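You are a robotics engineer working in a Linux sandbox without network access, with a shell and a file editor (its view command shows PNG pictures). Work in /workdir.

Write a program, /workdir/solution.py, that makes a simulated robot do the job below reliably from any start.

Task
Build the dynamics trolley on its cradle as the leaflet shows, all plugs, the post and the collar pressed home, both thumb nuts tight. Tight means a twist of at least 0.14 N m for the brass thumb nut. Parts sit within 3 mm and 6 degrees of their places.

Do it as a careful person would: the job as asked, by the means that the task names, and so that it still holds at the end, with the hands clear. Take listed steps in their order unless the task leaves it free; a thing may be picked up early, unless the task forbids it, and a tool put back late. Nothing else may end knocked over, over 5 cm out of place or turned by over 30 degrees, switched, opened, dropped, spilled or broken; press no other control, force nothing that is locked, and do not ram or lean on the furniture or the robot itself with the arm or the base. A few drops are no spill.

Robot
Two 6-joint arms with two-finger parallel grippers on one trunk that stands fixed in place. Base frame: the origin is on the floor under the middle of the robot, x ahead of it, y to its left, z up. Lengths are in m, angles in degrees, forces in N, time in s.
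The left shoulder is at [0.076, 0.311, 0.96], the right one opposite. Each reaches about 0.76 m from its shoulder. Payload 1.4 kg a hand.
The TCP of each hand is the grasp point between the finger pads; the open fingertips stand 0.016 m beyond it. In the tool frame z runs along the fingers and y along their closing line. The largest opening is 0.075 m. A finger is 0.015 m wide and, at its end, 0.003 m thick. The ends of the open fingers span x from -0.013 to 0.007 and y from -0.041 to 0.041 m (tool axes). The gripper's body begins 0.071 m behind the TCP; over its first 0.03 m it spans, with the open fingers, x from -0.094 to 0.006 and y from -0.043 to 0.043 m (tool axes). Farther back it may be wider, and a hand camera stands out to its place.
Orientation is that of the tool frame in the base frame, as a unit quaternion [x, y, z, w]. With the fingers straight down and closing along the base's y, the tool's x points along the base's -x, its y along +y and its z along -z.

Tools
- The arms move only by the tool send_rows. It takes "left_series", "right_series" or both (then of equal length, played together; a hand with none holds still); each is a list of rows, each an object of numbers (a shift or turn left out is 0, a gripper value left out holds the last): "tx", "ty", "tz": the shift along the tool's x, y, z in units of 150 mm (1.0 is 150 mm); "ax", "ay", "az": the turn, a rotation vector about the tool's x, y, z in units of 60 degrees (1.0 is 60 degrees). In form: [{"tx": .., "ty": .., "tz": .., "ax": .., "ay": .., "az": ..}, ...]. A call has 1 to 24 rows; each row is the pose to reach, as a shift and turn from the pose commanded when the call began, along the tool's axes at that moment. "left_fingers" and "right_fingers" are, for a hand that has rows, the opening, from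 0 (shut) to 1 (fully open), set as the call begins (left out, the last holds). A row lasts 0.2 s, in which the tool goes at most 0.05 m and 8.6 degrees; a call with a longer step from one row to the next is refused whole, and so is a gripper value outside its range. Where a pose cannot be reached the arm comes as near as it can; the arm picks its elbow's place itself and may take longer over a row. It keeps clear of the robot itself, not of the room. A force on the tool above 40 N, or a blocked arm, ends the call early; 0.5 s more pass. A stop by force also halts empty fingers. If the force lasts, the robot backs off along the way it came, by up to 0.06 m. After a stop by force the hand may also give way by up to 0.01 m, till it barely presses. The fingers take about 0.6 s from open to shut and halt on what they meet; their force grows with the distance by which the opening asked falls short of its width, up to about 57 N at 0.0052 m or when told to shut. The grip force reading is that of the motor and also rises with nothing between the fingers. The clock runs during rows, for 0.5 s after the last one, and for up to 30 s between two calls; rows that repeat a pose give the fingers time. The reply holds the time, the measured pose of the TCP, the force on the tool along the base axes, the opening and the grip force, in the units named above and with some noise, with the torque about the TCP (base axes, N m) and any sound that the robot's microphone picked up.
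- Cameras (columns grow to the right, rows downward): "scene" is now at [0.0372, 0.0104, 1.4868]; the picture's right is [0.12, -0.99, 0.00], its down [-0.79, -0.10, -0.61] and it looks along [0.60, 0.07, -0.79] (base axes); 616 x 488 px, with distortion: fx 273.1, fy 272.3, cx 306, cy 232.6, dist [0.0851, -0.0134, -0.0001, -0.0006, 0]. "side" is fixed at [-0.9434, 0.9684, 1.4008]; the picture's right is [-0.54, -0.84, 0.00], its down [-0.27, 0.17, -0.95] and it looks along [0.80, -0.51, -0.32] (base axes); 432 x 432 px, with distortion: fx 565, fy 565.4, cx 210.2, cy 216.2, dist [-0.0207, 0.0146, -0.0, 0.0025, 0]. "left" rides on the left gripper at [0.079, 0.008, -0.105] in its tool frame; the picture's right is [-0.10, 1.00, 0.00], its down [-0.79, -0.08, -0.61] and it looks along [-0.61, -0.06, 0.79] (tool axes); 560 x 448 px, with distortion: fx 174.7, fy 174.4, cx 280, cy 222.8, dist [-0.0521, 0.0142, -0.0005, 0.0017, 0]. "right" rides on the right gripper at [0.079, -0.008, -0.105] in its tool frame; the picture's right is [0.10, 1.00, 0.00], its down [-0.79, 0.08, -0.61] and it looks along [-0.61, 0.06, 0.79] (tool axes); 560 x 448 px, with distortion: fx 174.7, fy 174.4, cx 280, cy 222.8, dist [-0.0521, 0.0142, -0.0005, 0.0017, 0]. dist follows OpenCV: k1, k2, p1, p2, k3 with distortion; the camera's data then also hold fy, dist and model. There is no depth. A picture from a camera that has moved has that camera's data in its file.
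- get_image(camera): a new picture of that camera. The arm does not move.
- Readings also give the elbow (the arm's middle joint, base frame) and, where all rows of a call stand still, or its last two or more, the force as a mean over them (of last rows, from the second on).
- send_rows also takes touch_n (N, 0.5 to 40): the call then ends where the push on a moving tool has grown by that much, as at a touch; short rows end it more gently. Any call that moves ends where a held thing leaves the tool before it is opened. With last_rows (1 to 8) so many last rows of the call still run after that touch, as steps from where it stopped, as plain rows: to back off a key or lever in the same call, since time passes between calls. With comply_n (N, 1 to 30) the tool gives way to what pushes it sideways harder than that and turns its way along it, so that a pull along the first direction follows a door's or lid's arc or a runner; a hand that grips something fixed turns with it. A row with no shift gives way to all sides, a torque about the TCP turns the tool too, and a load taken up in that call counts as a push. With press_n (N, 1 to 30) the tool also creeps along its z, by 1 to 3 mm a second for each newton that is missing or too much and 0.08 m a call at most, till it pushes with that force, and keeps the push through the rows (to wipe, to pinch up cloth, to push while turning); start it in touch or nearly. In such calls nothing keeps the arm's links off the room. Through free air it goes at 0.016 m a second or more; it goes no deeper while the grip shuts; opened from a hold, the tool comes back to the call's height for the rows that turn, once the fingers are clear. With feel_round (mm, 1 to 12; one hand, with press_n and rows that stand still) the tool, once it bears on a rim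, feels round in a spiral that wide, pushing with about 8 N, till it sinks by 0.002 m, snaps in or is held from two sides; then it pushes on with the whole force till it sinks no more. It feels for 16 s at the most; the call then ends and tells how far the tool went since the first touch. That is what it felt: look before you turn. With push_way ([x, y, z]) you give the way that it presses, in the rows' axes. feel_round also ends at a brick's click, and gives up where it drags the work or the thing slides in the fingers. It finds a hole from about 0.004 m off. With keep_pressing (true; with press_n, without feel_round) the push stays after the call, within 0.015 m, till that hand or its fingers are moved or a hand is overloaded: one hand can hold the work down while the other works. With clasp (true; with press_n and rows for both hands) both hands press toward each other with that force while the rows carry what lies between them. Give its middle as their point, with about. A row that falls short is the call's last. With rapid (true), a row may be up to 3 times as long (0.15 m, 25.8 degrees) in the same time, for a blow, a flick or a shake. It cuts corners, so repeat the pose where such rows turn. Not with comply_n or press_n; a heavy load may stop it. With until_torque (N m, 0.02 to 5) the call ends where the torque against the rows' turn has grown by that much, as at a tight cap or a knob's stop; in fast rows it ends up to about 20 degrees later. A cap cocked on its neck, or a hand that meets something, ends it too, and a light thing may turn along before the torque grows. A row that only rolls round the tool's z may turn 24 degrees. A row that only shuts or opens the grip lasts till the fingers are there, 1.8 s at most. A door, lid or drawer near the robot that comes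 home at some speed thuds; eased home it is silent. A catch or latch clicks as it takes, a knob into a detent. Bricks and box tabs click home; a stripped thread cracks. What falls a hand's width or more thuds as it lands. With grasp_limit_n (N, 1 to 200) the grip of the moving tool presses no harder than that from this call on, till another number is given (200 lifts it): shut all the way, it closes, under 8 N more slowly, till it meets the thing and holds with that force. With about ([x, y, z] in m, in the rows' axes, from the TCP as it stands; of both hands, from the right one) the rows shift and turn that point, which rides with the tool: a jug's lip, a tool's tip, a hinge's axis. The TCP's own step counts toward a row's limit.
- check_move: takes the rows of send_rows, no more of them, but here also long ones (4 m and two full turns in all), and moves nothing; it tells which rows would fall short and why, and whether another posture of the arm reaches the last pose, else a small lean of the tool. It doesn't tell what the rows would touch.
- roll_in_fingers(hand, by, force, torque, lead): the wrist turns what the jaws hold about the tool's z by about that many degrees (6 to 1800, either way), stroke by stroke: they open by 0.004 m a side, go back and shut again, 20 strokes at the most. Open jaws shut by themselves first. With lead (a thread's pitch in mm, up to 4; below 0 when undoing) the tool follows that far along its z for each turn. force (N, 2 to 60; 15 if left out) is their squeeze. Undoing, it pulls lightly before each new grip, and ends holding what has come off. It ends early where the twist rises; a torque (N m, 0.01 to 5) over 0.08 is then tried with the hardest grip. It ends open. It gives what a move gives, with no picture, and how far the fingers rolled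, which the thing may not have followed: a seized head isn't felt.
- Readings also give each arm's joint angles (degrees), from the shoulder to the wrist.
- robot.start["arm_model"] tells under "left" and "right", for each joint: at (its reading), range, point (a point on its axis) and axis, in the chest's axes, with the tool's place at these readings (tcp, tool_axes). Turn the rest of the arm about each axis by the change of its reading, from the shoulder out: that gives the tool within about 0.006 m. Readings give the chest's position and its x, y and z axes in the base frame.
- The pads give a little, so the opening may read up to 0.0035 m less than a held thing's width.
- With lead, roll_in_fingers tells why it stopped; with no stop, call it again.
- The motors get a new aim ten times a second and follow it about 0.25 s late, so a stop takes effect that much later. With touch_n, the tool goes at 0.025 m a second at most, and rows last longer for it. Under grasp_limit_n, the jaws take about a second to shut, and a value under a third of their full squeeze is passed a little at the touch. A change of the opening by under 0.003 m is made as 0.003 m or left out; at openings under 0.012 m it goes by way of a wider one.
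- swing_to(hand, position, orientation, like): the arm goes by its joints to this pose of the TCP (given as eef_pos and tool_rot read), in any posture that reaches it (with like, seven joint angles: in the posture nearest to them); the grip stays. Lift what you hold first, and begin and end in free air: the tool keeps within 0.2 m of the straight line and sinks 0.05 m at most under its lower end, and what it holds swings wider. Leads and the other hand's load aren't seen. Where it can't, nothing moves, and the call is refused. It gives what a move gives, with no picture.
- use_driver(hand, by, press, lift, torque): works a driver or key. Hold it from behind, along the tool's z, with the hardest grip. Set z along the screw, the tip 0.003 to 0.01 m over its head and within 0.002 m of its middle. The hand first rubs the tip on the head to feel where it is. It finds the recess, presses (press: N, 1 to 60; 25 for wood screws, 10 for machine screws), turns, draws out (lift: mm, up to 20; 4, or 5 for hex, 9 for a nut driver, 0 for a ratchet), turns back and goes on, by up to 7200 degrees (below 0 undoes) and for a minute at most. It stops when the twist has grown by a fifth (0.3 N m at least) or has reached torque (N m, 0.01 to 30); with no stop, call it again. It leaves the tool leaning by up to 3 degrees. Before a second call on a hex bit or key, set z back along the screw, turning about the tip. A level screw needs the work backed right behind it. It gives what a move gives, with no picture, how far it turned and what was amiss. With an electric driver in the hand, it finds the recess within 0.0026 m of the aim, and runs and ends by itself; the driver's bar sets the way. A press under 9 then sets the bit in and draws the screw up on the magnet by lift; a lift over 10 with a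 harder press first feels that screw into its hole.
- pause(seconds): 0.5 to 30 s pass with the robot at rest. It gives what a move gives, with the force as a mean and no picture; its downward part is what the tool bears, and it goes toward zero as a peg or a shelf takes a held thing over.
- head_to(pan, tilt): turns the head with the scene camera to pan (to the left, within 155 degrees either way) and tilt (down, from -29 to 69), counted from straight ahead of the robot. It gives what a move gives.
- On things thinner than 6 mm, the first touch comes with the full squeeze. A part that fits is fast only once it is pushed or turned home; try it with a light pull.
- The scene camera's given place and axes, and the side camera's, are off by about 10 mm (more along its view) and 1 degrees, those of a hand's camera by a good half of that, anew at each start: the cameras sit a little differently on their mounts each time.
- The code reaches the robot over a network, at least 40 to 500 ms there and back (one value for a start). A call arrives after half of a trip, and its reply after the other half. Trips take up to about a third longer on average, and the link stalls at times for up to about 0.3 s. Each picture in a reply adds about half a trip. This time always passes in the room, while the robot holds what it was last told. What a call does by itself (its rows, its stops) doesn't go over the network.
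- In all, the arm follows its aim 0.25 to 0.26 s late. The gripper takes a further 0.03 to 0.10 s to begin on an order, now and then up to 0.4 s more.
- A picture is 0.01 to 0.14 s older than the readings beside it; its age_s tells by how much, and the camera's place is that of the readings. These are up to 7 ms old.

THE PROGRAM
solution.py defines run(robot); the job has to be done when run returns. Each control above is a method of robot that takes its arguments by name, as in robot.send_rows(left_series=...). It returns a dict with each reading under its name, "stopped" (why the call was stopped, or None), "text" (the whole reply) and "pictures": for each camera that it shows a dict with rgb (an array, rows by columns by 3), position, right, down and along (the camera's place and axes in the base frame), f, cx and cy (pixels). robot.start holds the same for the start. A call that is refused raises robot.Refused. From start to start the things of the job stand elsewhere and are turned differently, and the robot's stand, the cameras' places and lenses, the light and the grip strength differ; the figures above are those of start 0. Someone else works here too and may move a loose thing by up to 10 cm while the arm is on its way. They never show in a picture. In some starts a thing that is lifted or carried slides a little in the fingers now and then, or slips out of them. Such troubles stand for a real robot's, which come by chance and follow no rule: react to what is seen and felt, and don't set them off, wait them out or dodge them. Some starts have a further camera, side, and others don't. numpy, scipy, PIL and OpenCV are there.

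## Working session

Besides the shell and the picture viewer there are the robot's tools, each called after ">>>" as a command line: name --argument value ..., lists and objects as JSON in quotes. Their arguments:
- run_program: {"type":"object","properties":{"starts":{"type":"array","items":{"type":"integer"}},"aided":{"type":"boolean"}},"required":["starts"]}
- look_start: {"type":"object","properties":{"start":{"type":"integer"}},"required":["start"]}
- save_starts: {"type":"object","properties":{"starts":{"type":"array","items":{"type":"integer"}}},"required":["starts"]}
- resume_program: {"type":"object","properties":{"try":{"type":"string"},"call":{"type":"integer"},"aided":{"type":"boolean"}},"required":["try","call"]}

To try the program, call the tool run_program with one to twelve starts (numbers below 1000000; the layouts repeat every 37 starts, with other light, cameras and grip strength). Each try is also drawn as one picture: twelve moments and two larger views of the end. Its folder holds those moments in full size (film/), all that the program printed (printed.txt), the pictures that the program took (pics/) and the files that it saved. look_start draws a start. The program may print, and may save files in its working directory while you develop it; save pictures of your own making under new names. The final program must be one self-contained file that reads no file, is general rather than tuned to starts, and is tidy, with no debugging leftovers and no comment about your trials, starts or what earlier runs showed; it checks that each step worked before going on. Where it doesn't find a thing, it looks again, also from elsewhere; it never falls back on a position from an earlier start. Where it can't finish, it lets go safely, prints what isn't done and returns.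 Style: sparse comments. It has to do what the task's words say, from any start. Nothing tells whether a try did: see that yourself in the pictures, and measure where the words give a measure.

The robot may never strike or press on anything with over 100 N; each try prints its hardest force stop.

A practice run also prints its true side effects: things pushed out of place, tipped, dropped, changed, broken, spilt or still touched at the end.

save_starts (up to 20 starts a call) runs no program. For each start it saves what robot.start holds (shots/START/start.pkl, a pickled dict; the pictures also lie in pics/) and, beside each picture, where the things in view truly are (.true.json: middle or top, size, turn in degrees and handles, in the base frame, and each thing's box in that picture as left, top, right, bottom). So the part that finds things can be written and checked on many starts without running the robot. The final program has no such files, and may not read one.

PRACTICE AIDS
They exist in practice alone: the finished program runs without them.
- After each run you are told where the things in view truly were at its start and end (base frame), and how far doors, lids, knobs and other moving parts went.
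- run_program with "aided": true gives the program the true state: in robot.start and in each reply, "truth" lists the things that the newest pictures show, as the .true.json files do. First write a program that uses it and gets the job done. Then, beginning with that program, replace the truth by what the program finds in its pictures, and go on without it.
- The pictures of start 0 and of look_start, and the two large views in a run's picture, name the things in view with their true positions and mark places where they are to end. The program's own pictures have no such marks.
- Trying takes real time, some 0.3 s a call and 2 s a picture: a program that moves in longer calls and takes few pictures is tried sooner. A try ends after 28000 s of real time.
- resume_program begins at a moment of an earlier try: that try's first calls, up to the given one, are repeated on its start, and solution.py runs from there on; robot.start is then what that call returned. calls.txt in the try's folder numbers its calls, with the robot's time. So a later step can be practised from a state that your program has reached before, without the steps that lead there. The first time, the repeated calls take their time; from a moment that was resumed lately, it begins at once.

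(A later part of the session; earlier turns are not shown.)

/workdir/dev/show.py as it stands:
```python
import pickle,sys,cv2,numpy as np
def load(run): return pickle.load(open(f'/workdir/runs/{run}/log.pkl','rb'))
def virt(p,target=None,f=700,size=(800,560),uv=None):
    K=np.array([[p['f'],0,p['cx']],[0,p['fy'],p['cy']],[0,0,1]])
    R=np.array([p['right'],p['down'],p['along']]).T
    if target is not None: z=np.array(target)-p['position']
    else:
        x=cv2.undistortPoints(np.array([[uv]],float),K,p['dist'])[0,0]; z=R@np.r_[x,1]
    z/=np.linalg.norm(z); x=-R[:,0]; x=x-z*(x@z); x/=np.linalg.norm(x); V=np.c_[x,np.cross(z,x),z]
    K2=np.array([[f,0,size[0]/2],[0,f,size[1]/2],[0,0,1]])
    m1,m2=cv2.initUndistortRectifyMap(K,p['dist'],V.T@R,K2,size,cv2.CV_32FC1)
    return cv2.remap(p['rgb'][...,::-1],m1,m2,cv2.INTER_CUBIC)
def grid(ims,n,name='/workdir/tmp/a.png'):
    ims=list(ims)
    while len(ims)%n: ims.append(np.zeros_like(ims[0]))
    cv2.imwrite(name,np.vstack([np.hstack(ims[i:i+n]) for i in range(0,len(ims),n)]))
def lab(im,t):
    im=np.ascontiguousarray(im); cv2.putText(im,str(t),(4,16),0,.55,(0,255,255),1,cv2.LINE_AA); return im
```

>>> run_program --starts '[155,149,151,156,148,153,164,159]'

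```text
start 155: the program ran to its end; ended at 2908 s after 1664 calls; force stops 0; side effects: none; picture: runs/036_start155/film.png
truly, at the start (base frame, m): wheel set middle [0.323, 0.441, 0.785], turned -90.0 degrees; wheel set middle [0.323, 0.363, 0.785], turned -90.0 degrees; ballast block middle [0.433, 0.425, 0.772], turned -90.0 degrees; trolley deck middle [0.498, 0.365, 0.779], turned -90.0 degrees; brass mass middle [0.359, -0.187, 0.776], turned 177.0 degrees; brass mass middle [0.355, -0.267, 0.776], turned 177.0 degrees; red mass middle [0.351, -0.347, 0.777], turned 177.0 degrees; timing card middle [0.49, -0.274, 0.789], turned -93.0 degrees; axle keeper middle [0.249, 0.23, 0.749], turned 123.0 degrees; brass thumb nut middle [0.284, -0.179, 0.769], turned 177.0 degrees; axle keeper middle [0.345, 0.223, 0.749], turned -169.0 degrees; brass thumb nut middle [0.281, -0.244, 0.769], turned 177.0 degrees; mass post middle [0.276, -0.348, 0.778], turned 177.0 degrees; grip collar middle [0.278, -0.298, 0.769], turned 177.0 degrees; card clip middle [0.429, -0.186, 0.773], turned -93.0 degrees; red buffer middle [0.421, -0.345, 0.766], turned -93.0 degrees
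truly, at the end (base frame, m): wheel set middle [0.438, -0.039, 0.786], turned 90.0 degrees; wheel set middle [0.439, 0.137, 0.786], turned 90.0 degrees; ballast block middle [0.438, 0.05, 0.789], turned -90.0 degrees; trolley deck middle [0.439, 0.05, 0.812], turned -90.0 degrees; brass mass middle [0.439, 0.05, 0.823], turned -165.0 degrees; brass mass middle [0.439, 0.049, 0.83], turned -150.0 degrees; red mass middle [0.439, 0.049, 0.839], turned -149.0 degrees; timing card middle [0.439, 0.14, 0.86], turned -90.0 degrees; axle keeper middle [0.438, -0.039, 0.792], turned 90.0 degrees; brass thumb nut middle [0.438, 0.101, 0.818], turned 118.0 degrees; axle keeper middle [0.438, 0.137, 0.792], turned 90.0 degrees; brass thumb nut middle [0.438, -0.003, 0.818], turned -93.0 degrees; mass post middle [0.439, 0.05, 0.835], turned 149.0 degrees; grip collar middle [0.439, 0.05, 0.852], turned 117.0 degrees; card clip middle [0.439, 0.139, 0.827], turned -90.0 degrees; red buffer middle [0.438, -0.08, 0.795], turned -90.0 degrees
Fitting the keeper, attempt 1: the left fingers missed the keeper.
Tightening the nut, attempt 1: the right fingers missed the nut.
The trolley is built.

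start 149: the program ran to its end; ended at 2659 s after 1449 calls; force stops 0; side effects: none; picture: runs/036_start149/film.png
truly, at the start (base frame, m): wheel set middle [0.32, 0.366, 0.785], turned -87.0 degrees; wheel set middle [0.323, 0.288, 0.785], turned -87.0 degrees; ballast block middle [0.43, 0.355, 0.772], turned -87.0 degrees; trolley deck middle [0.498, 0.298, 0.779], turned -87.0 degrees; brass mass middle [0.381, -0.284, 0.776], turned -176.0 degrees; brass mass middle [0.387, -0.364, 0.776], turned -176.0 degrees; red mass middle [0.393, -0.444, 0.777], turned -176.0 degrees; timing card middle [0.521, -0.354, 0.789], turned -86.0 degrees; axle keeper middle [0.243, 0.181, 0.749], turned 71.0 degrees; brass thumb nut middle [0.305, -0.285, 0.769], turned -176.0 degrees; axle keeper middle [0.357, 0.209, 0.764], turned -87.0 degrees; brass thumb nut middle [0.31, -0.35, 0.769], turned -176.0 degrees; mass post middle [0.319, -0.455, 0.778], turned -176.0 degrees; grip collar middle [0.315, -0.405, 0.769], turned -176.0 degrees; card clip middle [0.45, -0.274, 0.773], turned -86.0 degrees; red buffer middle [0.462, -0.433, 0.766], turned -86.0 degrees
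truly, at the end (base frame, m): wheel set middle [0.438, -0.138, 0.786], turned 90.0 degrees; wheel set middle [0.438, 0.038, 0.786], turned -90.0 degrees; ballast block middle [0.438, -0.05, 0.789], turned -90.0 degrees; trolley deck middle [0.438, -0.049, 0.812], turned -90.0 degrees; brass mass middle [0.438, -0.05, 0.823], turned -148.0 degrees; brass mass middle [0.438, -0.049, 0.83], turned -135.0 degrees; red mass middle [0.438, -0.049, 0.839], turned -106.0 degrees; timing card middle [0.438, 0.041, 0.859], turned 90.0 degrees; axle keeper middle [0.437, 0.038, 0.792], turned 90.0 degrees; brass thumb nut middle [0.438, 0.002, 0.818], turned 123.0 degrees; axle keeper middle [0.438, -0.138, 0.792], turned -90.0 degrees; brass thumb nut middle [0.438, -0.102, 0.818], turned -139.0 degrees; mass post middle [0.438, -0.049, 0.835], turned -121.0 degrees; grip collar middle [0.438, -0.049, 0.852], turned -122.0 degrees; card clip middle [0.438, 0.041, 0.827], turned -90.0 degrees; red buffer middle [0.437, -0.18, 0.795], turned -90.0 degrees
Fitting the keeper, attempt 1: the right fingers missed the keeper.
Fitting the nut, attempt 1: the nut is not where it was.
The trolley is built.

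start 151: the program ran to its end; ended at 1004 s after 627 calls; force stops 0; side effects: none; picture: runs/036_start151/film.png
truly, at the start (base frame, m): wheel set middle [0.386, 0.495, 0.785], turned -92.0 degrees; wheel set middle [0.384, 0.417, 0.785], turned -92.0 degrees; ballast block middle [0.496, 0.476, 0.772], turned -92.0 degrees; trolley deck middle [0.559, 0.414, 0.779], turned -92.0 degrees; brass mass middle [0.427, -0.147, 0.776], turned -174.0 degrees; brass mass middle [0.435, -0.227, 0.776], turned -174.0 degrees; red mass middle [0.444, -0.306, 0.777], turned -174.0 degrees; timing card middle [0.569, -0.212, 0.789], turned -84.0 degrees; axle keeper middle [0.292, 0.38, 0.749], turned -90.0 degrees; brass thumb nut middle [0.352, -0.15, 0.769], turned -174.0 degrees; axle keeper middle [0.406, 0.571, 0.749], turned -172.0 degrees; brass thumb nut middle [0.358, -0.215, 0.769], turned -174.0 degrees; mass post middle [0.37, -0.319, 0.778], turned -174.0 degrees; grip collar middle [0.364, -0.27, 0.769], turned -174.0 degrees; card clip middle [0.496, -0.135, 0.773], turned -84.0 degrees; red buffer middle [0.513, -0.293, 0.766], turned -84.0 degrees
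truly, at the end (base frame, m): wheel set middle [0.49, 0.016, 0.791], turned 91.0 degrees; wheel set middle [0.486, 0.192, 0.791], turned 91.0 degrees; ballast block middle [0.489, 0.104, 0.794], turned -88.0 degrees; trolley deck middle [0.559, 0.414, 0.779], turned -92.0 degrees; brass mass middle [0.427, -0.147, 0.776], turned -174.0 degrees; brass mass middle [0.435, -0.227, 0.776], turned -174.0 degrees; red mass middle [0.444, -0.306, 0.777], turned -174.0 degrees; timing card middle [0.569, -0.212, 0.789], turned -84.0 degrees; axle keeper middle [0.491, 0.016, 0.797], turned 92.0 degrees; brass thumb nut middle [0.352, -0.15, 0.769], turned -174.0 degrees; axle keeper middle [0.485, 0.192, 0.797], turned -88.0 degrees; brass thumb nut middle [0.358, -0.215, 0.769], turned -174.0 degrees; mass post middle [0.37, -0.319, 0.778], turned -174.0 degrees; grip collar middle [0.364, -0.27, 0.769], turned -174.0 degrees; card clip middle [0.496, -0.135, 0.773], turned -84.0 degrees; red buffer middle [0.513, -0.293, 0.766], turned -84.0 degrees
Fitting the keeper, attempt 1: the hands cannot meet at the keeper.
Fitting the tow eye, attempt 1: the tow eye has come out of its seat.
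Fitting the tow eye, attempt 2: the tow eye is not home.
Fitting the tow eye, attempt 3: the tow eye is stuck.
Fitting the tow eye, attempt 4: float division by zero.
Fitting the tow eye, attempt 5: float division by zero.
Fitting the tow eye, attempt 6: float division by zero.
Fitting the tow eye, attempt 7: float division by zero.
Fitting the tow eye, attempt 8: float division by zero.
Fitting the tow eye, attempt 9: float division by zero.
Stopped: fitting the tow eye failed. Not done: tow eye, buffer, deck, nut, nut, post, brass mass, brass mass, red mass, clip, collar, card

start 156: the program ran to its end; ended at 2255 s after 1391 calls; force stops 0; side effects: none; picture: runs/036_start156/film.png
truly, at the start (base frame, m): wheel set middle [0.378, 0.466, 0.785], turned -94.0 degrees; wheel set middle [0.373, 0.388, 0.785], turned -94.0 degrees; ballast block middle [0.487, 0.443, 0.772], turned -94.0 degrees; trolley deck middle [0.548, 0.379, 0.779], turned -94.0 degrees; brass mass middle [0.395, -0.198, 0.776], turned -169.0 degrees; brass mass middle [0.409, -0.276, 0.776], turned -169.0 degrees; red mass middle [0.424, -0.355, 0.777], turned -169.0 degrees; timing card middle [0.542, -0.252, 0.789], turned -79.0 degrees; axle keeper middle [0.338, 0.309, 0.764], turned -94.0 degrees; brass thumb nut middle [0.32, -0.206, 0.769], turned -169.0 degrees; axle keeper middle [0.398, 0.305, 0.764], turned -94.0 degrees; brass thumb nut middle [0.332, -0.27, 0.769], turned -169.0 degrees; mass post middle [0.351, -0.374, 0.778], turned -169.0 degrees; grip collar middle [0.342, -0.324, 0.769], turned -169.0 degrees; card clip middle [0.463, -0.18, 0.773], turned -79.0 degrees; red buffer middle [0.492, -0.337, 0.766], turned -79.0 degrees
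truly, at the end (base frame, m): wheel set middle [0.487, -0.038, 0.786], turned 90.0 degrees; wheel set middle [0.488, 0.138, 0.786], turned 90.0 degrees; ballast block middle [0.487, 0.049, 0.789], turned -90.0 degrees; trolley deck middle [0.487, 0.049, 0.812], turned -90.0 degrees; brass mass middle [0.487, 0.049, 0.823], turned -150.0 degrees; brass mass middle [0.487, 0.049, 0.83], turned -133.0 degrees; red mass middle [0.487, 0.049, 0.839], turned -119.0 degrees; timing card middle [0.487, 0.139, 0.859], turned 90.0 degrees; axle keeper middle [0.488, 0.138, 0.792], turned 90.0 degrees; brass thumb nut middle [0.488, 0.101, 0.818], turned -101.0 degrees; axle keeper middle [0.487, -0.039, 0.792], turned 90.0 degrees; brass thumb nut middle [0.488, -0.003, 0.818], turned 167.0 degrees; mass post middle [0.487, 0.049, 0.835], turned -146.0 degrees; grip collar middle [0.487, 0.049, 0.852], turned -179.0 degrees; card clip middle [0.487, 0.139, 0.827], turned -90.0 degrees; red buffer middle [0.487, -0.08, 0.796], turned -90.0 degrees
Fitting the wheel set, attempt 1: the left arm fell short.
The trolley is built.

start 148: the program ran to its end; ended at 3128 s after 1761 calls; force stops 0; side effects: none; picture: runs/036_start148/film.png
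truly, at the start (base frame, m): wheel set middle [0.4, 0.535, 0.785], turned -93.0 degrees; wheel set middle [0.396, 0.458, 0.785], turned -93.0 degrees; ballast block middle [0.509, 0.515, 0.772], turned -93.0 degrees; trolley deck middle [0.571, 0.452, 0.779], turned -93.0 degrees; brass mass middle [0.447, -0.135, 0.776], turned 177.0 degrees; brass mass middle [0.444, -0.215, 0.776], turned 177.0 degrees; red mass middle [0.44, -0.295, 0.777], turned 177.0 degrees; timing card middle [0.578, -0.221, 0.789], turned -93.0 degrees; axle keeper middle [0.313, 0.451, 0.749], turned 100.0 degrees; brass thumb nut middle [0.372, -0.127, 0.769], turned 177.0 degrees; axle keeper middle [0.379, 0.3, 0.749], turned 7.0 degrees; brass thumb nut middle [0.37, -0.192, 0.769], turned 177.0 degrees; mass post middle [0.365, -0.297, 0.778], turned 177.0 degrees; grip collar middle [0.367, -0.247, 0.769], turned 177.0 degrees; card clip middle [0.517, -0.133, 0.773], turned -93.0 degrees; red buffer middle [0.51, -0.293, 0.766], turned -93.0 degrees
truly, at the end (base frame, m): wheel set middle [0.538, 0.012, 0.786], turned 90.0 degrees; wheel set middle [0.539, 0.188, 0.786], turned 90.0 degrees; ballast block middle [0.538, 0.1, 0.789], turned 90.0 degrees; trolley deck middle [0.538, 0.1, 0.812], turned -90.0 degrees; brass mass middle [0.538, 0.1, 0.823], turned -149.0 degrees; brass mass middle [0.538, 0.1, 0.83], turned -149.0 degrees; red mass middle [0.538, 0.099, 0.839], turned -136.0 degrees; timing card middle [0.538, 0.189, 0.859], turned -89.0 degrees; axle keeper middle [0.537, 0.012, 0.792], turned 90.0 degrees; brass thumb nut middle [0.538, 0.152, 0.818], turned -173.0 degrees; axle keeper middle [0.539, 0.188, 0.792], turned 90.0 degrees; brass thumb nut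 middle [0.538, 0.048, 0.818], turned -143.0 degrees; mass post middle [0.538, 0.1, 0.835], turned -92.0 degrees; grip collar middle [0.538, 0.1, 0.852], turned -93.0 degrees; card clip middle [0.537, 0.19, 0.827], turned -90.0 degrees; red buffer middle [0.537, -0.03, 0.796], turned -90.0 degrees
Fitting the ballast, attempt 1: the left arm stopped: stopped in row 6 (left hand): the held thing left the tool; the commanded pose is now the measured one.
Fitting the nut, attempt 1: the nut does not go in.
The trolley is built.

start 153: the program ran to its end; ended at 4360 s after 3026 calls; force stops 1, the hardest at 46 N; side effects: none; picture: runs/036_start153/film.png
truly, at the start (base frame, m): wheel set middle [0.398, 0.3, 0.785], turned -75.0 degrees; wheel set middle [0.418, 0.225, 0.785], turned -75.0 degrees; ballast block middle [0.508, 0.313, 0.772], turned -75.0 degrees; trolley deck middle [0.586, 0.272, 0.779], turned -75.0 degrees; brass mass middle [0.481, -0.326, 0.776], turned -179.0 degrees; brass mass middle [0.482, -0.406, 0.776], turned -179.0 degrees; red mass middle [0.484, -0.486, 0.777], turned -179.0 degrees; timing card middle [0.617, -0.404, 0.789], turned -89.0 degrees; axle keeper middle [0.41, 0.139, 0.764], turned -75.0 degrees; brass thumb nut middle [0.406, -0.323, 0.769], turned -179.0 degrees; axle keeper middle [0.314, 0.338, 0.749], turned -138.0 degrees; brass thumb nut middle [0.407, -0.388, 0.769], turned -179.0 degrees; mass post middle [0.409, -0.493, 0.778], turned -179.0 degrees; grip collar middle [0.408, -0.443, 0.769], turned -179.0 degrees; card clip middle [0.551, -0.32, 0.773], turned -89.0 degrees; red buffer middle [0.554, -0.48, 0.766], turned -89.0 degrees
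truly, at the end (base frame, m): wheel set middle [0.538, -0.189, 0.786], turned -90.0 degrees; wheel set middle [0.539, -0.013, 0.786], turned -90.0 degrees; ballast block middle [0.538, -0.1, 0.789], turned -90.0 degrees; trolley deck middle [0.538, -0.101, 0.812], turned -89.0 degrees; brass mass middle [0.538, -0.101, 0.823], turned -59.0 degrees; brass mass middle [0.538, -0.101, 0.83], turned -135.0 degrees; red mass middle [0.538, -0.1, 0.839], turned -119.0 degrees; timing card middle [0.537, -0.012, 0.86], turned 91.0 degrees; axle keeper middle [0.537, -0.189, 0.792], turned -90.0 degrees; brass thumb nut middle [0.538, -0.048, 0.818], turned -160.0 degrees; axle keeper middle [0.538, -0.013, 0.792], turned 90.0 degrees; brass thumb nut middle [0.538, -0.152, 0.818], turned 73.0 degrees; mass post middle [0.538, -0.101, 0.836], turned -123.0 degrees; grip collar middle [0.538, -0.1, 0.852], turned -24.0 degrees; card clip middle [0.537, -0.011, 0.827], turned -89.0 degrees; red buffer middle [0.537, -0.23, 0.795], turned -90.0 degrees
Fitting the tow eye, attempt 1: the tow eye does not go in.
Fitting the tow eye, attempt 2: the tow eye does not go in.
Fitting the buffer, attempt 1: the right fingers do not get to the buffer.
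Fitting the nut, attempt 1: the nut does not go in.
Fitting the nut, attempt 2: the nut does not go in.
Fitting the nut, attempt 3: the nut is not where it was.
The trolley is built.

start 164: the program ran to its end; ended at 3007 s after 1504 calls; force stops 0; side effects: none; picture: runs/036_start164/film.png
truly, at the start (base frame, m): wheel set middle [0.502, 0.439, 0.785], turned -93.0 degrees; wheel set middle [0.498, 0.361, 0.785], turned -93.0 degrees; ballast block middle [0.611, 0.417, 0.772], turned -93.0 degrees; trolley deck middle [0.672, 0.353, 0.779], turned -93.0 degrees; brass mass middle [0.525, -0.239, 0.776], turned -174.0 degrees; brass mass middle [0.534, -0.319, 0.776], turned -174.0 degrees; red mass middle [0.542, -0.398, 0.777], turned -174.0 degrees; timing card middle [0.668, -0.304, 0.789], turned -84.0 degrees; axle keeper middle [0.463, 0.282, 0.764], turned -93.0 degrees; brass thumb nut middle [0.45, -0.243, 0.769], turned -174.0 degrees; axle keeper middle [0.523, 0.279, 0.764], turned -93.0 degrees; brass thumb nut middle [0.457, -0.307, 0.769], turned -174.0 degrees; mass post middle [0.468, -0.412, 0.778], turned -174.0 degrees; grip collar middle [0.463, -0.362, 0.769], turned -174.0 degrees; card clip middle [0.594, -0.227, 0.773], turned -84.0 degrees; red buffer middle [0.611, -0.385, 0.766], turned -84.0 degrees
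truly, at the end (base frame, m): wheel set middle [0.588, -0.088, 0.786], turned -91.0 degrees; wheel set middle [0.589, 0.088, 0.786], turned 89.0 degrees; ballast block middle [0.588, 0.0, 0.789], turned -91.0 degrees; trolley deck middle [0.589, -0.001, 0.812], turned -90.0 degrees; brass mass middle [0.588, -0.001, 0.823], turned -150.0 degrees; brass mass middle [0.588, -0.001, 0.83], turned -135.0 degrees; red mass middle [0.588, -0.001, 0.839], turned -136.0 degrees; timing card middle [0.589, 0.09, 0.859], turned 89.0 degrees; axle keeper middle [0.589, 0.088, 0.792], turned -91.0 degrees; brass thumb nut middle [0.588, 0.052, 0.818], turned 175.0 degrees; axle keeper middle [0.587, -0.088, 0.792], turned -91.0 degrees; brass thumb nut middle [0.587, -0.052, 0.818], turned -140.0 degrees; mass post middle [0.588, -0.001, 0.835], turned -120.0 degrees; grip collar middle [0.588, -0.001, 0.852], turned -130.0 degrees; card clip middle [0.589, 0.089, 0.827], turned -90.0 degrees; red buffer middle [0.586, -0.13, 0.796], turned -91.0 degrees
Fitting the tow eye, attempt 1: the hands cannot meet at the tow eye.
Fitting the tow eye, attempt 2: the tow eye is not home.
The trolley is built.

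start 159: the program ran to its end; ended at 2181 s after 1376 calls; force stops 0; side effects: none; picture: runs/036_start159/film.png
truly, at the start (base frame, m): wheel set middle [0.452, 0.443, 0.785], turned -77.0 degrees; wheel set middle [0.469, 0.367, 0.785], turned -77.0 degrees; ballast block middle [0.563, 0.452, 0.772], turned -77.0 degrees; trolley deck middle [0.64, 0.407, 0.779], turned -77.0 degrees; brass mass middle [0.524, -0.18, 0.776], turned 177.0 degrees; brass mass middle [0.519, -0.26, 0.776], turned 177.0 degrees; red mass middle [0.515, -0.34, 0.777], turned 177.0 degrees; timing card middle [0.654, -0.268, 0.789], turned -93.0 degrees; axle keeper middle [0.458, 0.281, 0.764], turned -77.0 degrees; brass thumb nut middle [0.449, -0.171, 0.769], turned 177.0 degrees; axle keeper middle [0.516, 0.295, 0.764], turned -77.0 degrees; brass thumb nut middle [0.445, -0.236, 0.769], turned 177.0 degrees; mass post middle [0.44, -0.341, 0.778], turned 177.0 degrees; grip collar middle [0.442, -0.291, 0.769], turned 177.0 degrees; card clip middle [0.594, -0.179, 0.773], turned -93.0 degrees; red buffer middle [0.585, -0.338, 0.766], turned -93.0 degrees
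truly, at the end (base frame, m): wheel set middle [0.587, -0.038, 0.786], turned 90.0 degrees; wheel set middle [0.588, 0.138, 0.786], turned 90.0 degrees; ballast block middle [0.588, 0.05, 0.789], turned -90.0 degrees; trolley deck middle [0.588, 0.05, 0.812], turned -89.0 degrees; brass mass middle [0.588, 0.05, 0.823], turned -164.0 degrees; brass mass middle [0.588, 0.05, 0.83], turned -150.0 degrees; red mass middle [0.587, 0.05, 0.839], turned -148.0 degrees; timing card middle [0.587, 0.14, 0.859], turned -90.0 degrees; axle keeper middle [0.588, 0.137, 0.792], turned -90.0 degrees; brass thumb nut middle [0.588, 0.101, 0.818], turned -139.0 degrees; axle keeper middle [0.588, -0.038, 0.792], turned -90.0 degrees; brass thumb nut middle [0.588, -0.003, 0.818], turned 176.0 degrees; mass post middle [0.588, 0.05, 0.835], turned -150.0 degrees; grip collar middle [0.588, 0.05, 0.852], turned -150.0 degrees; card clip middle [0.587, 0.14, 0.827], turned 91.0 degrees; red buffer middle [0.587, -0.08, 0.796], turned -90.0 degrees
The trolley is built.
```

```bash
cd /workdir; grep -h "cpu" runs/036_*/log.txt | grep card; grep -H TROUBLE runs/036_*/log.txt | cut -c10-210
```

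```text
#1742 3090s DONE 16 card cpu 185
#1448 2653s DONE 16 card cpu 156
#3006 4324s DONE 16 card cpu 227
#1662 2900s DONE 16 card cpu 174
#1389 2247s DONE 16 card cpu 144
#1355 2141s DONE 16 card cpu 161
#1485 2962s DONE 16 card cpu 163
start148/log.txt:#122 236s TROUBLE Trouble the left arm stopped: stopped in row 6 (left hand): the held thing left the tool; the commanded pose is now the measured one send1064<follow1080<follow2685<tr
start148/log.txt:#1031 1788s TROUBLE Trouble the nut does not go in insert2059<bring2475<fit2541<act2689
start149/log.txt:#292 503s TROUBLE Trouble the right fingers missed the keeper shut1770<close_on1792<close_on2726<hand_over1917<bring2474<fit2541<act2689
start149/log.txt:#520 884s TROUBLE Trouble the nut is not where it was approach1802<grasp1808<pick_up2438<bring2469<fit2541<act2689
start151/log.txt:#310 525s TROUBLE Trouble the hands cannot meet at the keeper hand_over1904<bring2474<fit2541<act2689
start151/log.txt:#543 868s TROUBLE Trouble the tow eye has come out of its seat press_home2241<press_home2679<insert2053<bring2475<fit2541<act2689
start151/log.txt:#582 931s TROUBLE Trouble the tow eye is not home confirm2324<confirm2748<fit2543<act2689
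start151/log.txt:#610 980s TROUBLE Trouble the tow eye is stuck draw_out1830<draw_out2699<grasp1813<pick_up2438<bring2469<fit2541<act2689
start151/log.txt:#614 986s TROUBLE ZeroDivisionError float division by zero locate1347<locate2652<review2304<review2681<confirm2310<confirm2748<fit2543<act2689
start151/log.txt:#616 988s TROUBLE ZeroDivisionError float division by zero locate1347<locate2652<review2304<review2681<confirm2310<confirm2748<fit2543<act2689
start151/log.txt:#618 990s TROUBLE ZeroDivisionError float division by zero locate1347<locate2652<review2304<review2681<confirm2310<confirm2748<fit2543<act2689
start151/log.txt:#620 993s TROUBLE ZeroDivisionError float division by zero locate1347<locate2652<review2304<review2681<confirm2310<confirm2748<fit2543<act2689
start151/log.txt:#622 995s TROUBLE ZeroDivisionError float division by zero locate1347<locate2652<review2304<review2681<confirm2310<confirm2748<fit2543<act2689
start151/log.txt:#624 997s TROUBLE ZeroDivisionError float division by zero locate1347<locate2652<review2304<review2681<confirm2310<confirm2748<fit2543<act2689
start153/log.txt:#724 995s TROUBLE Trouble the tow eye does not go in insert2059<bring2475<fit2541<act2689
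start153/log.txt:#1072 1413s TROUBLE Trouble the tow eye does not go in insert2059<bring2475<fit2541<act2689
start153/log.txt:#1163 1558s TROUBLE Trouble the right fingers do not get to the buffer close_on1791<close_on2726<grasp1808<pick_up2438<bring2469<fit2541<act2689
start153/log.txt:#1925 2697s TROUBLE Trouble the nut does not go in insert2059<bring2475<fit2541<act2689
start153/log.txt:#2171 2981s TROUBLE Trouble the nut does not go in insert2059<bring2475<fit2541<act2689
start153/log.txt:#2187 3012s TROUBLE Trouble the nut is not where it was approach1802<grasp1808<pick_up2438<bring2469<fit2541<act2689
start155/log.txt:#279 503s TROUBLE Trouble the left fingers missed the keeper shut1770<close_on1792<close_on2726<hand_over1917<bring2474<fit2541<act2689
start155/log.txt:#940 1645s TROUBLE Trouble the right fingers missed the nut shut1770<take_hold2389<tighten2392<<lambda>2549<act2689
start156/log.txt:#76 146s TROUBLE Trouble the left arm fell short send1067<follow1080<follow2685<sink2075<sink2663<lower2099<peck2122<insert2050<bring2475<fit2541<act2689
start164/log.txt:#299 574s TROUBLE Trouble the hands cannot meet at the tow eye hand_over1904<bring2474<fit2541<act2689
start164/log.txt:#378 715s TROUBLE Trouble the tow eye is not home confirm2324<confirm2748<fit2543<act2689
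```

View /workdir/runs/036_start151/film.png

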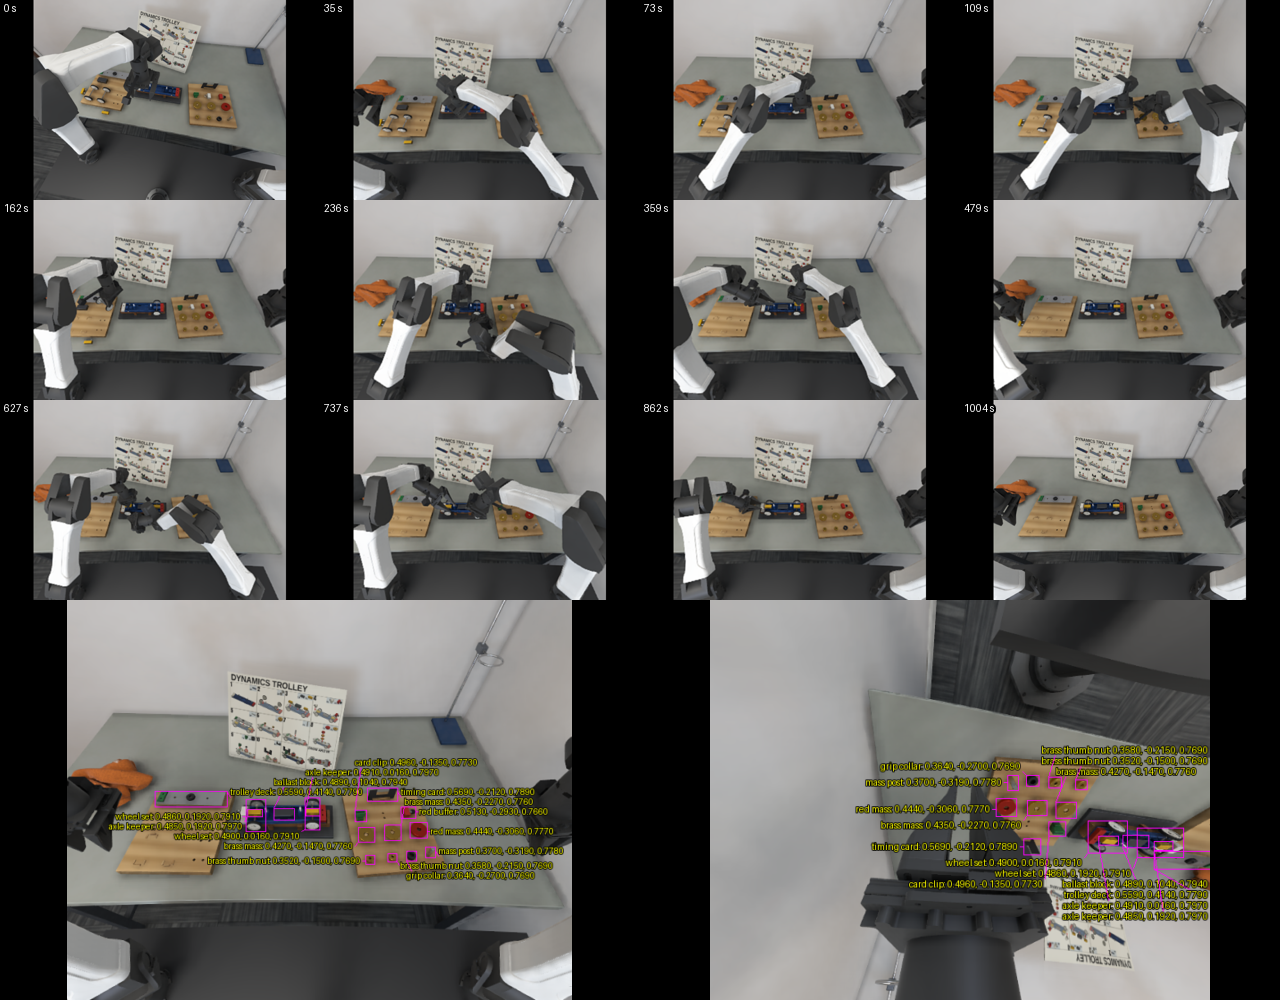

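```bash
cd /workdir && cat dev/lg.sh; awk '/DONE 4/{f=1} f' runs/036_start151/log.txt | grep -v "  settle\|  look" | cut -c1-150 | head -90; stat -c '%y %n' runs/036_start15[13]/start.pkl runs/036_start15[13]/log.txt
```

```text
#!/bin/bash
# lg.sh RUN FROM TO
awk -v a=$2 -v b=$3 '/^#/{n=substr($1,2)+0} n>=a&&n<=b' /workdir/runs/$1/log.txt | grep -v -E 'TEXT stops so far: [0-9]+ \[|^  File|^    ' | sed -E 's/^(#[0-9]+) [0-9]+s +/\1 /; s/ local  doubt.*//; s/ doubt.*//; s/the commanded pose is now the measured one//; s/-?\b0\.0([] ])/0\1/g' | cut -c1-170
#434 705s DONE 4 keeper cpu 56
#434 705s PLAN tow eye 10.8 [('r', 31, 49), ('l', 31, 41)] 2s
#444 722s   closed 30.8/31.4 [-0.3 0.5 0.4][-0.1 -0.1 0.0]
#451 741s   locate rl 0.54 moved [0.3 -0.4 -0.1][-0.1 -1.7 1.4] T? 
#455 746s   locate rl 0.58 moved [1.2 0.1 0.3][0.1 0.4 -0.4] T? 
#461 756s   closed 31.2/31.4 [0.4 -0.4 -0.3][0.1 0.9 -0.1]
#467 761s   locate lr 0.74 moved [1.3 0.1 1.4][0.7 -4.8 -0.2] T? 
#472 773s   locate lr 0.62 moved [-1.8 0.3 -1.7][0.3 6.7 -0.9] T? 
#475 777s   locate lr 0.65 moved [0.0 -0.0 -0.3][-0.4 0.5 0.0] T? 
#476 779s   ready [1.6 0.7 14.4]1 T? F[4 1 -2]
#477 781s   sunk [-1.0 0.2 9.3]1 T? F[-0 0 3]
#492 798s   swept 15 [0.8 19.2 4.0]2 T? F[-3 -1 0]
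#494 800s   gauge inf [-1.9 21.8 -3.2]3 T? F[-1 -1 8]
#494 800s ENTER tow eye False [-1.9 21.8 -3.2]3 T? F[-1 -1 8] lean 43
#496 804s   sunk [1.2 22.9 17.5]3 T? F[2 1 -2]
#502 812s   ready [2.1 0.6 14.9]1 T? F[-0 1 -1]
#503 813s   sunk [-0.6 -0.5 9.1]1 T? F[-3 -1 3]
#522 835s   swept 19 [-0.5 2.4 8.5]1 T? F[-1 -2 1]
#524 836s   gauge 6.3 [-2.8 2.5 3.5]1 T? F[0 -0 8]
#524 836s ENTER tow eye True [-2.8 2.5 3.5]1 T? F[0 -0 8] lean 45
#527 848s   press [0 0 -11] [-2.8 3.6 0.7]1 T? F[1 -0 15] [1 -0 15]
#528 849s   press [0 0 -15] [-2.9 4.0 -1.3]1 T? F[1 -1 20] [1 -1 20]
#529 850s   press [1 3 -15] [-2.7 5.4 -1.8]2 T? F[0 -3 21] [0 -3 21]
#530 852s   press [-1 -3 -15] [-3.6 1.2 -1.6]2 T? F[-1 2 22] [-1 2 22]
#531 853s   press [0 0 -19] [-3.7 2.3 -2.9]3 T? F[-1 0 26] [-1 0 26]
#532 854s   press [1 4 -19] [-3.2 5.8 -3.3]3 T? F[-1 -3 26] [-1 -3 26]
#533 855s   press [-1 -4 -19] [-6.1 1.1 -3.6]3 T? F[0 3 26] [0 3 26]
#534 856s   press [0 0 -22] [-6.2 4.0 -5.6]3 T? F[0 -1 29] [0 -1 29]
#535 858s   press [0 0 -25] [-7.7 4.3 -9.0]3 T? F[3 -1 32] [3 -1 32]
#536 859s   press [1 5 -25] [-7.1 6.3 -9.7]3 T? F[0 -8 33] [0 -8 33]
#537 860s   press [-1 -5 -25] [-8.5 0.5 -9.0]3 T? F[2 5 34] [2 5 34]
#538 862s   press [0 0 -28] [-8.1 2.9 -9.9]3 T? F[-2 -1 38] [-2 -1 38]
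#541 865s   locate l 0.74 moved [2.9 0.6 1.5][0.0 -10.7 1.0] T? 
#541 865s DRAW OUT tow eye
#543 868s TROUBLE Trouble the tow eye has come out of its seat press_home2241<press_home2679<insert2053<bring2475<fit2541<act2689
Fitting the tow eye, attempt 1: the tow eye has come out of its seat.
#546 872s PLAN tow eye 1.5 [('l', 31, 46)] 0s
#552 885s   locate lr 0.50 moved [-0.1 0.7 2.2][1.9 -0.3 0.4] T? 
#555 888s   locate lr 0.57 moved [0.3 0.0 -6.5][-0.3 0.4 -0.0] T? 
#562 899s   ready [1.9 0.2 13.8]0 T? F[-4 -3 -2]
#563 900s   sunk [-0.9 0.2 -1.3]2 T? F[-4 -1 -0]
#565 901s   gauge 4.8 [-2.1 0.6 -4.8]2 T? F[-1 1 10]
#565 901s ENTER tow eye True [-2.1 0.6 -4.8]2 T? F[-1 1 10] lean 35
#568 913s   press [0 0 -11] [-1.4 1.7 -5.5]2 T? F[-2 1 16] [-2 1 16]
#569 914s   press [0 0 -15] [-1.9 1.9 -6.3]3 T? F[-3 1 22] [-3 1 22]
#570 915s   press [1 3 -15] [-1.7 5.1 -7.2]4 T? F[-2 -2 21] [-2 -2 21]
#571 916s   press [-1 -3 -15] [-3.1 1.1 -6.7]4 T? F[2 4 21] [2 4 21]
#572 918s   press [0 0 -19] [-3.1 2.2 -7.7]5 T? F[-2 1 28] [-2 1 28]
#573 919s   press [1 4 -19] [-2.3 5.9 -8.2]6 T? F[-2 -2 27] [-2 -2 27]
#574 920s   press [-1 -4 -19] [-5.6 0.6 -10.5]7 T? F[-2 4 26] [-2 4 26]
#575 922s   press [0 0 -22] [-7.3 1.4 -15.1]8 T? F[-3 1 29] [-3 1 29]
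#576 923s   press [0 0 -25] [-7.7 1.8 -16.4]8 T? F[-4 1 35] [-4 1 35]
#579 926s   locate l 0.73 moved [-0.4 -0.1 1.8][0.1 0.5 0.1] T? 
#579 926s HOME tow eye False [-0.1 -1.9 1.0]7 T? F[-2 -0 0]
#582 931s   locate l 0.66 moved [1.7 0.3 3.9][-0.2 -7.8 0.5] T? 
#582 931s REVIEW tow eye 0.66 [0.4 -3.2 5.1]15 T?
#582 931s TROUBLE Trouble the tow eye is not home confirm2324<confirm2748<fit2543<act2689
Fitting the tow eye, attempt 2: the tow eye is not home.
#590 950s   pins tow eye kept
#590 950s PLAN tow eye 1.3 [('l', 31, 8)] 0s
#606 975s   closed 31.9/31.4 [0.2 0.1 0.2][0.2 0.1 0.0]
#607 975s DRAW OUT tow eye
#610 980s TROUBLE Trouble the tow eye is stuck draw_out1830<draw_out2699<grasp1813<pick_up2438<bring2469<fit2541<act2689
Fitting the tow eye, attempt 3: the tow eye is stuck.
#614 986s TROUBLE ZeroDivisionError float division by zero locate1347<locate2652<review2304<review2681<confirm2310<confirm2748<fit2543<act2689
Fitting the tow eye, attempt 4: float division by zero.
#616 988s TROUBLE ZeroDivisionError float division by zero locate1347<locate2652<review2304<review2681<confirm2310<confirm2748<fit2543<act2689
Fitting the tow eye, attempt 5: float division by zero.
#618 990s TROUBLE ZeroDivisionError float division by zero locate1347<locate2652<review2304<review2681<confirm2310<confirm2748<fit2543<act2689
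Fitting the tow eye, attempt 6: float division by zero.
#620 993s TROUBLE ZeroDivisionError float division by zero locate1347<locate2652<review2304<review2681<confirm2310<confirm2748<fit2543<act2689
Fitting the tow eye, attempt 7: float division by zero.
#622 995s TROUBLE ZeroDivisionError float division by zero locate1347<locate2652<review2304<review2681<confirm2310<confirm2748<fit2543<act2689
Fitting the tow eye, attempt 8: float division by zero.
#624 997s TROUBLE ZeroDivisionError float division by zero locate1347<locate2652<review2304<review2681<confirm2310<confirm2748<fit2543<act2689
Fitting the tow eye, attempt 9: float division by zero.
Stopped: fitting the tow eye failed. Not done: tow eye, buffer, deck, nut, nut, post, brass mass, brass mass, red mass, clip, collar, card
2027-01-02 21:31:20.514396743 +0000 runs/036_start151/start.pkl
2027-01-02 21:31:21.403643399 +0000 runs/036_start153/start.pkl
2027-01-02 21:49:03.519779924 +0000 runs/036_start151/log.txt
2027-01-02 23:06:11.444240140 +0000 runs/036_start153/log.txt
```

```bash
cd /workdir && ls runs/036_start151/ov | sed -n '/^044/,$p' | tr '\n' ' '; cat tmp/sh.py; cd tmp && python3 sh.py 4 036_start151:466,467,471,472,474,475,524,541,552,555,579,582
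```

```text
0440.jpg 0445.jpg 0450.jpg 0451.jpg 0454.jpg 0455.jpg 0462.jpg 0463.jpg 0466.jpg 0467.jpg 0471.jpg 0472.jpg 0474.jpg 0475.jpg 0494.jpg 0524.jpg 0541.jpg 0543.jpg 0551.jpg 0552.jpg 0554.jpg 0555.jpg 0565.jpg 0579.jpg 0582.jpg 0587.jpg 0590.jpg 0593.jpg 0598.jpg 0607.jpg 0609.jpg import sys; sys.path.insert(0,'/workdir/dev')
from show import grid,lab
import cv2,glob
ims=[]
for a in sys.argv[2:]:
    run,ns=a.split(':'); d=glob.glob(f'/workdir/runs/{run}')[0]
    for n in ns.split(','): ims.append(cv2.imread(f'{d}/ov/{int(n):04d}.jpg'))
grid(ims,int(sys.argv[1]))
```

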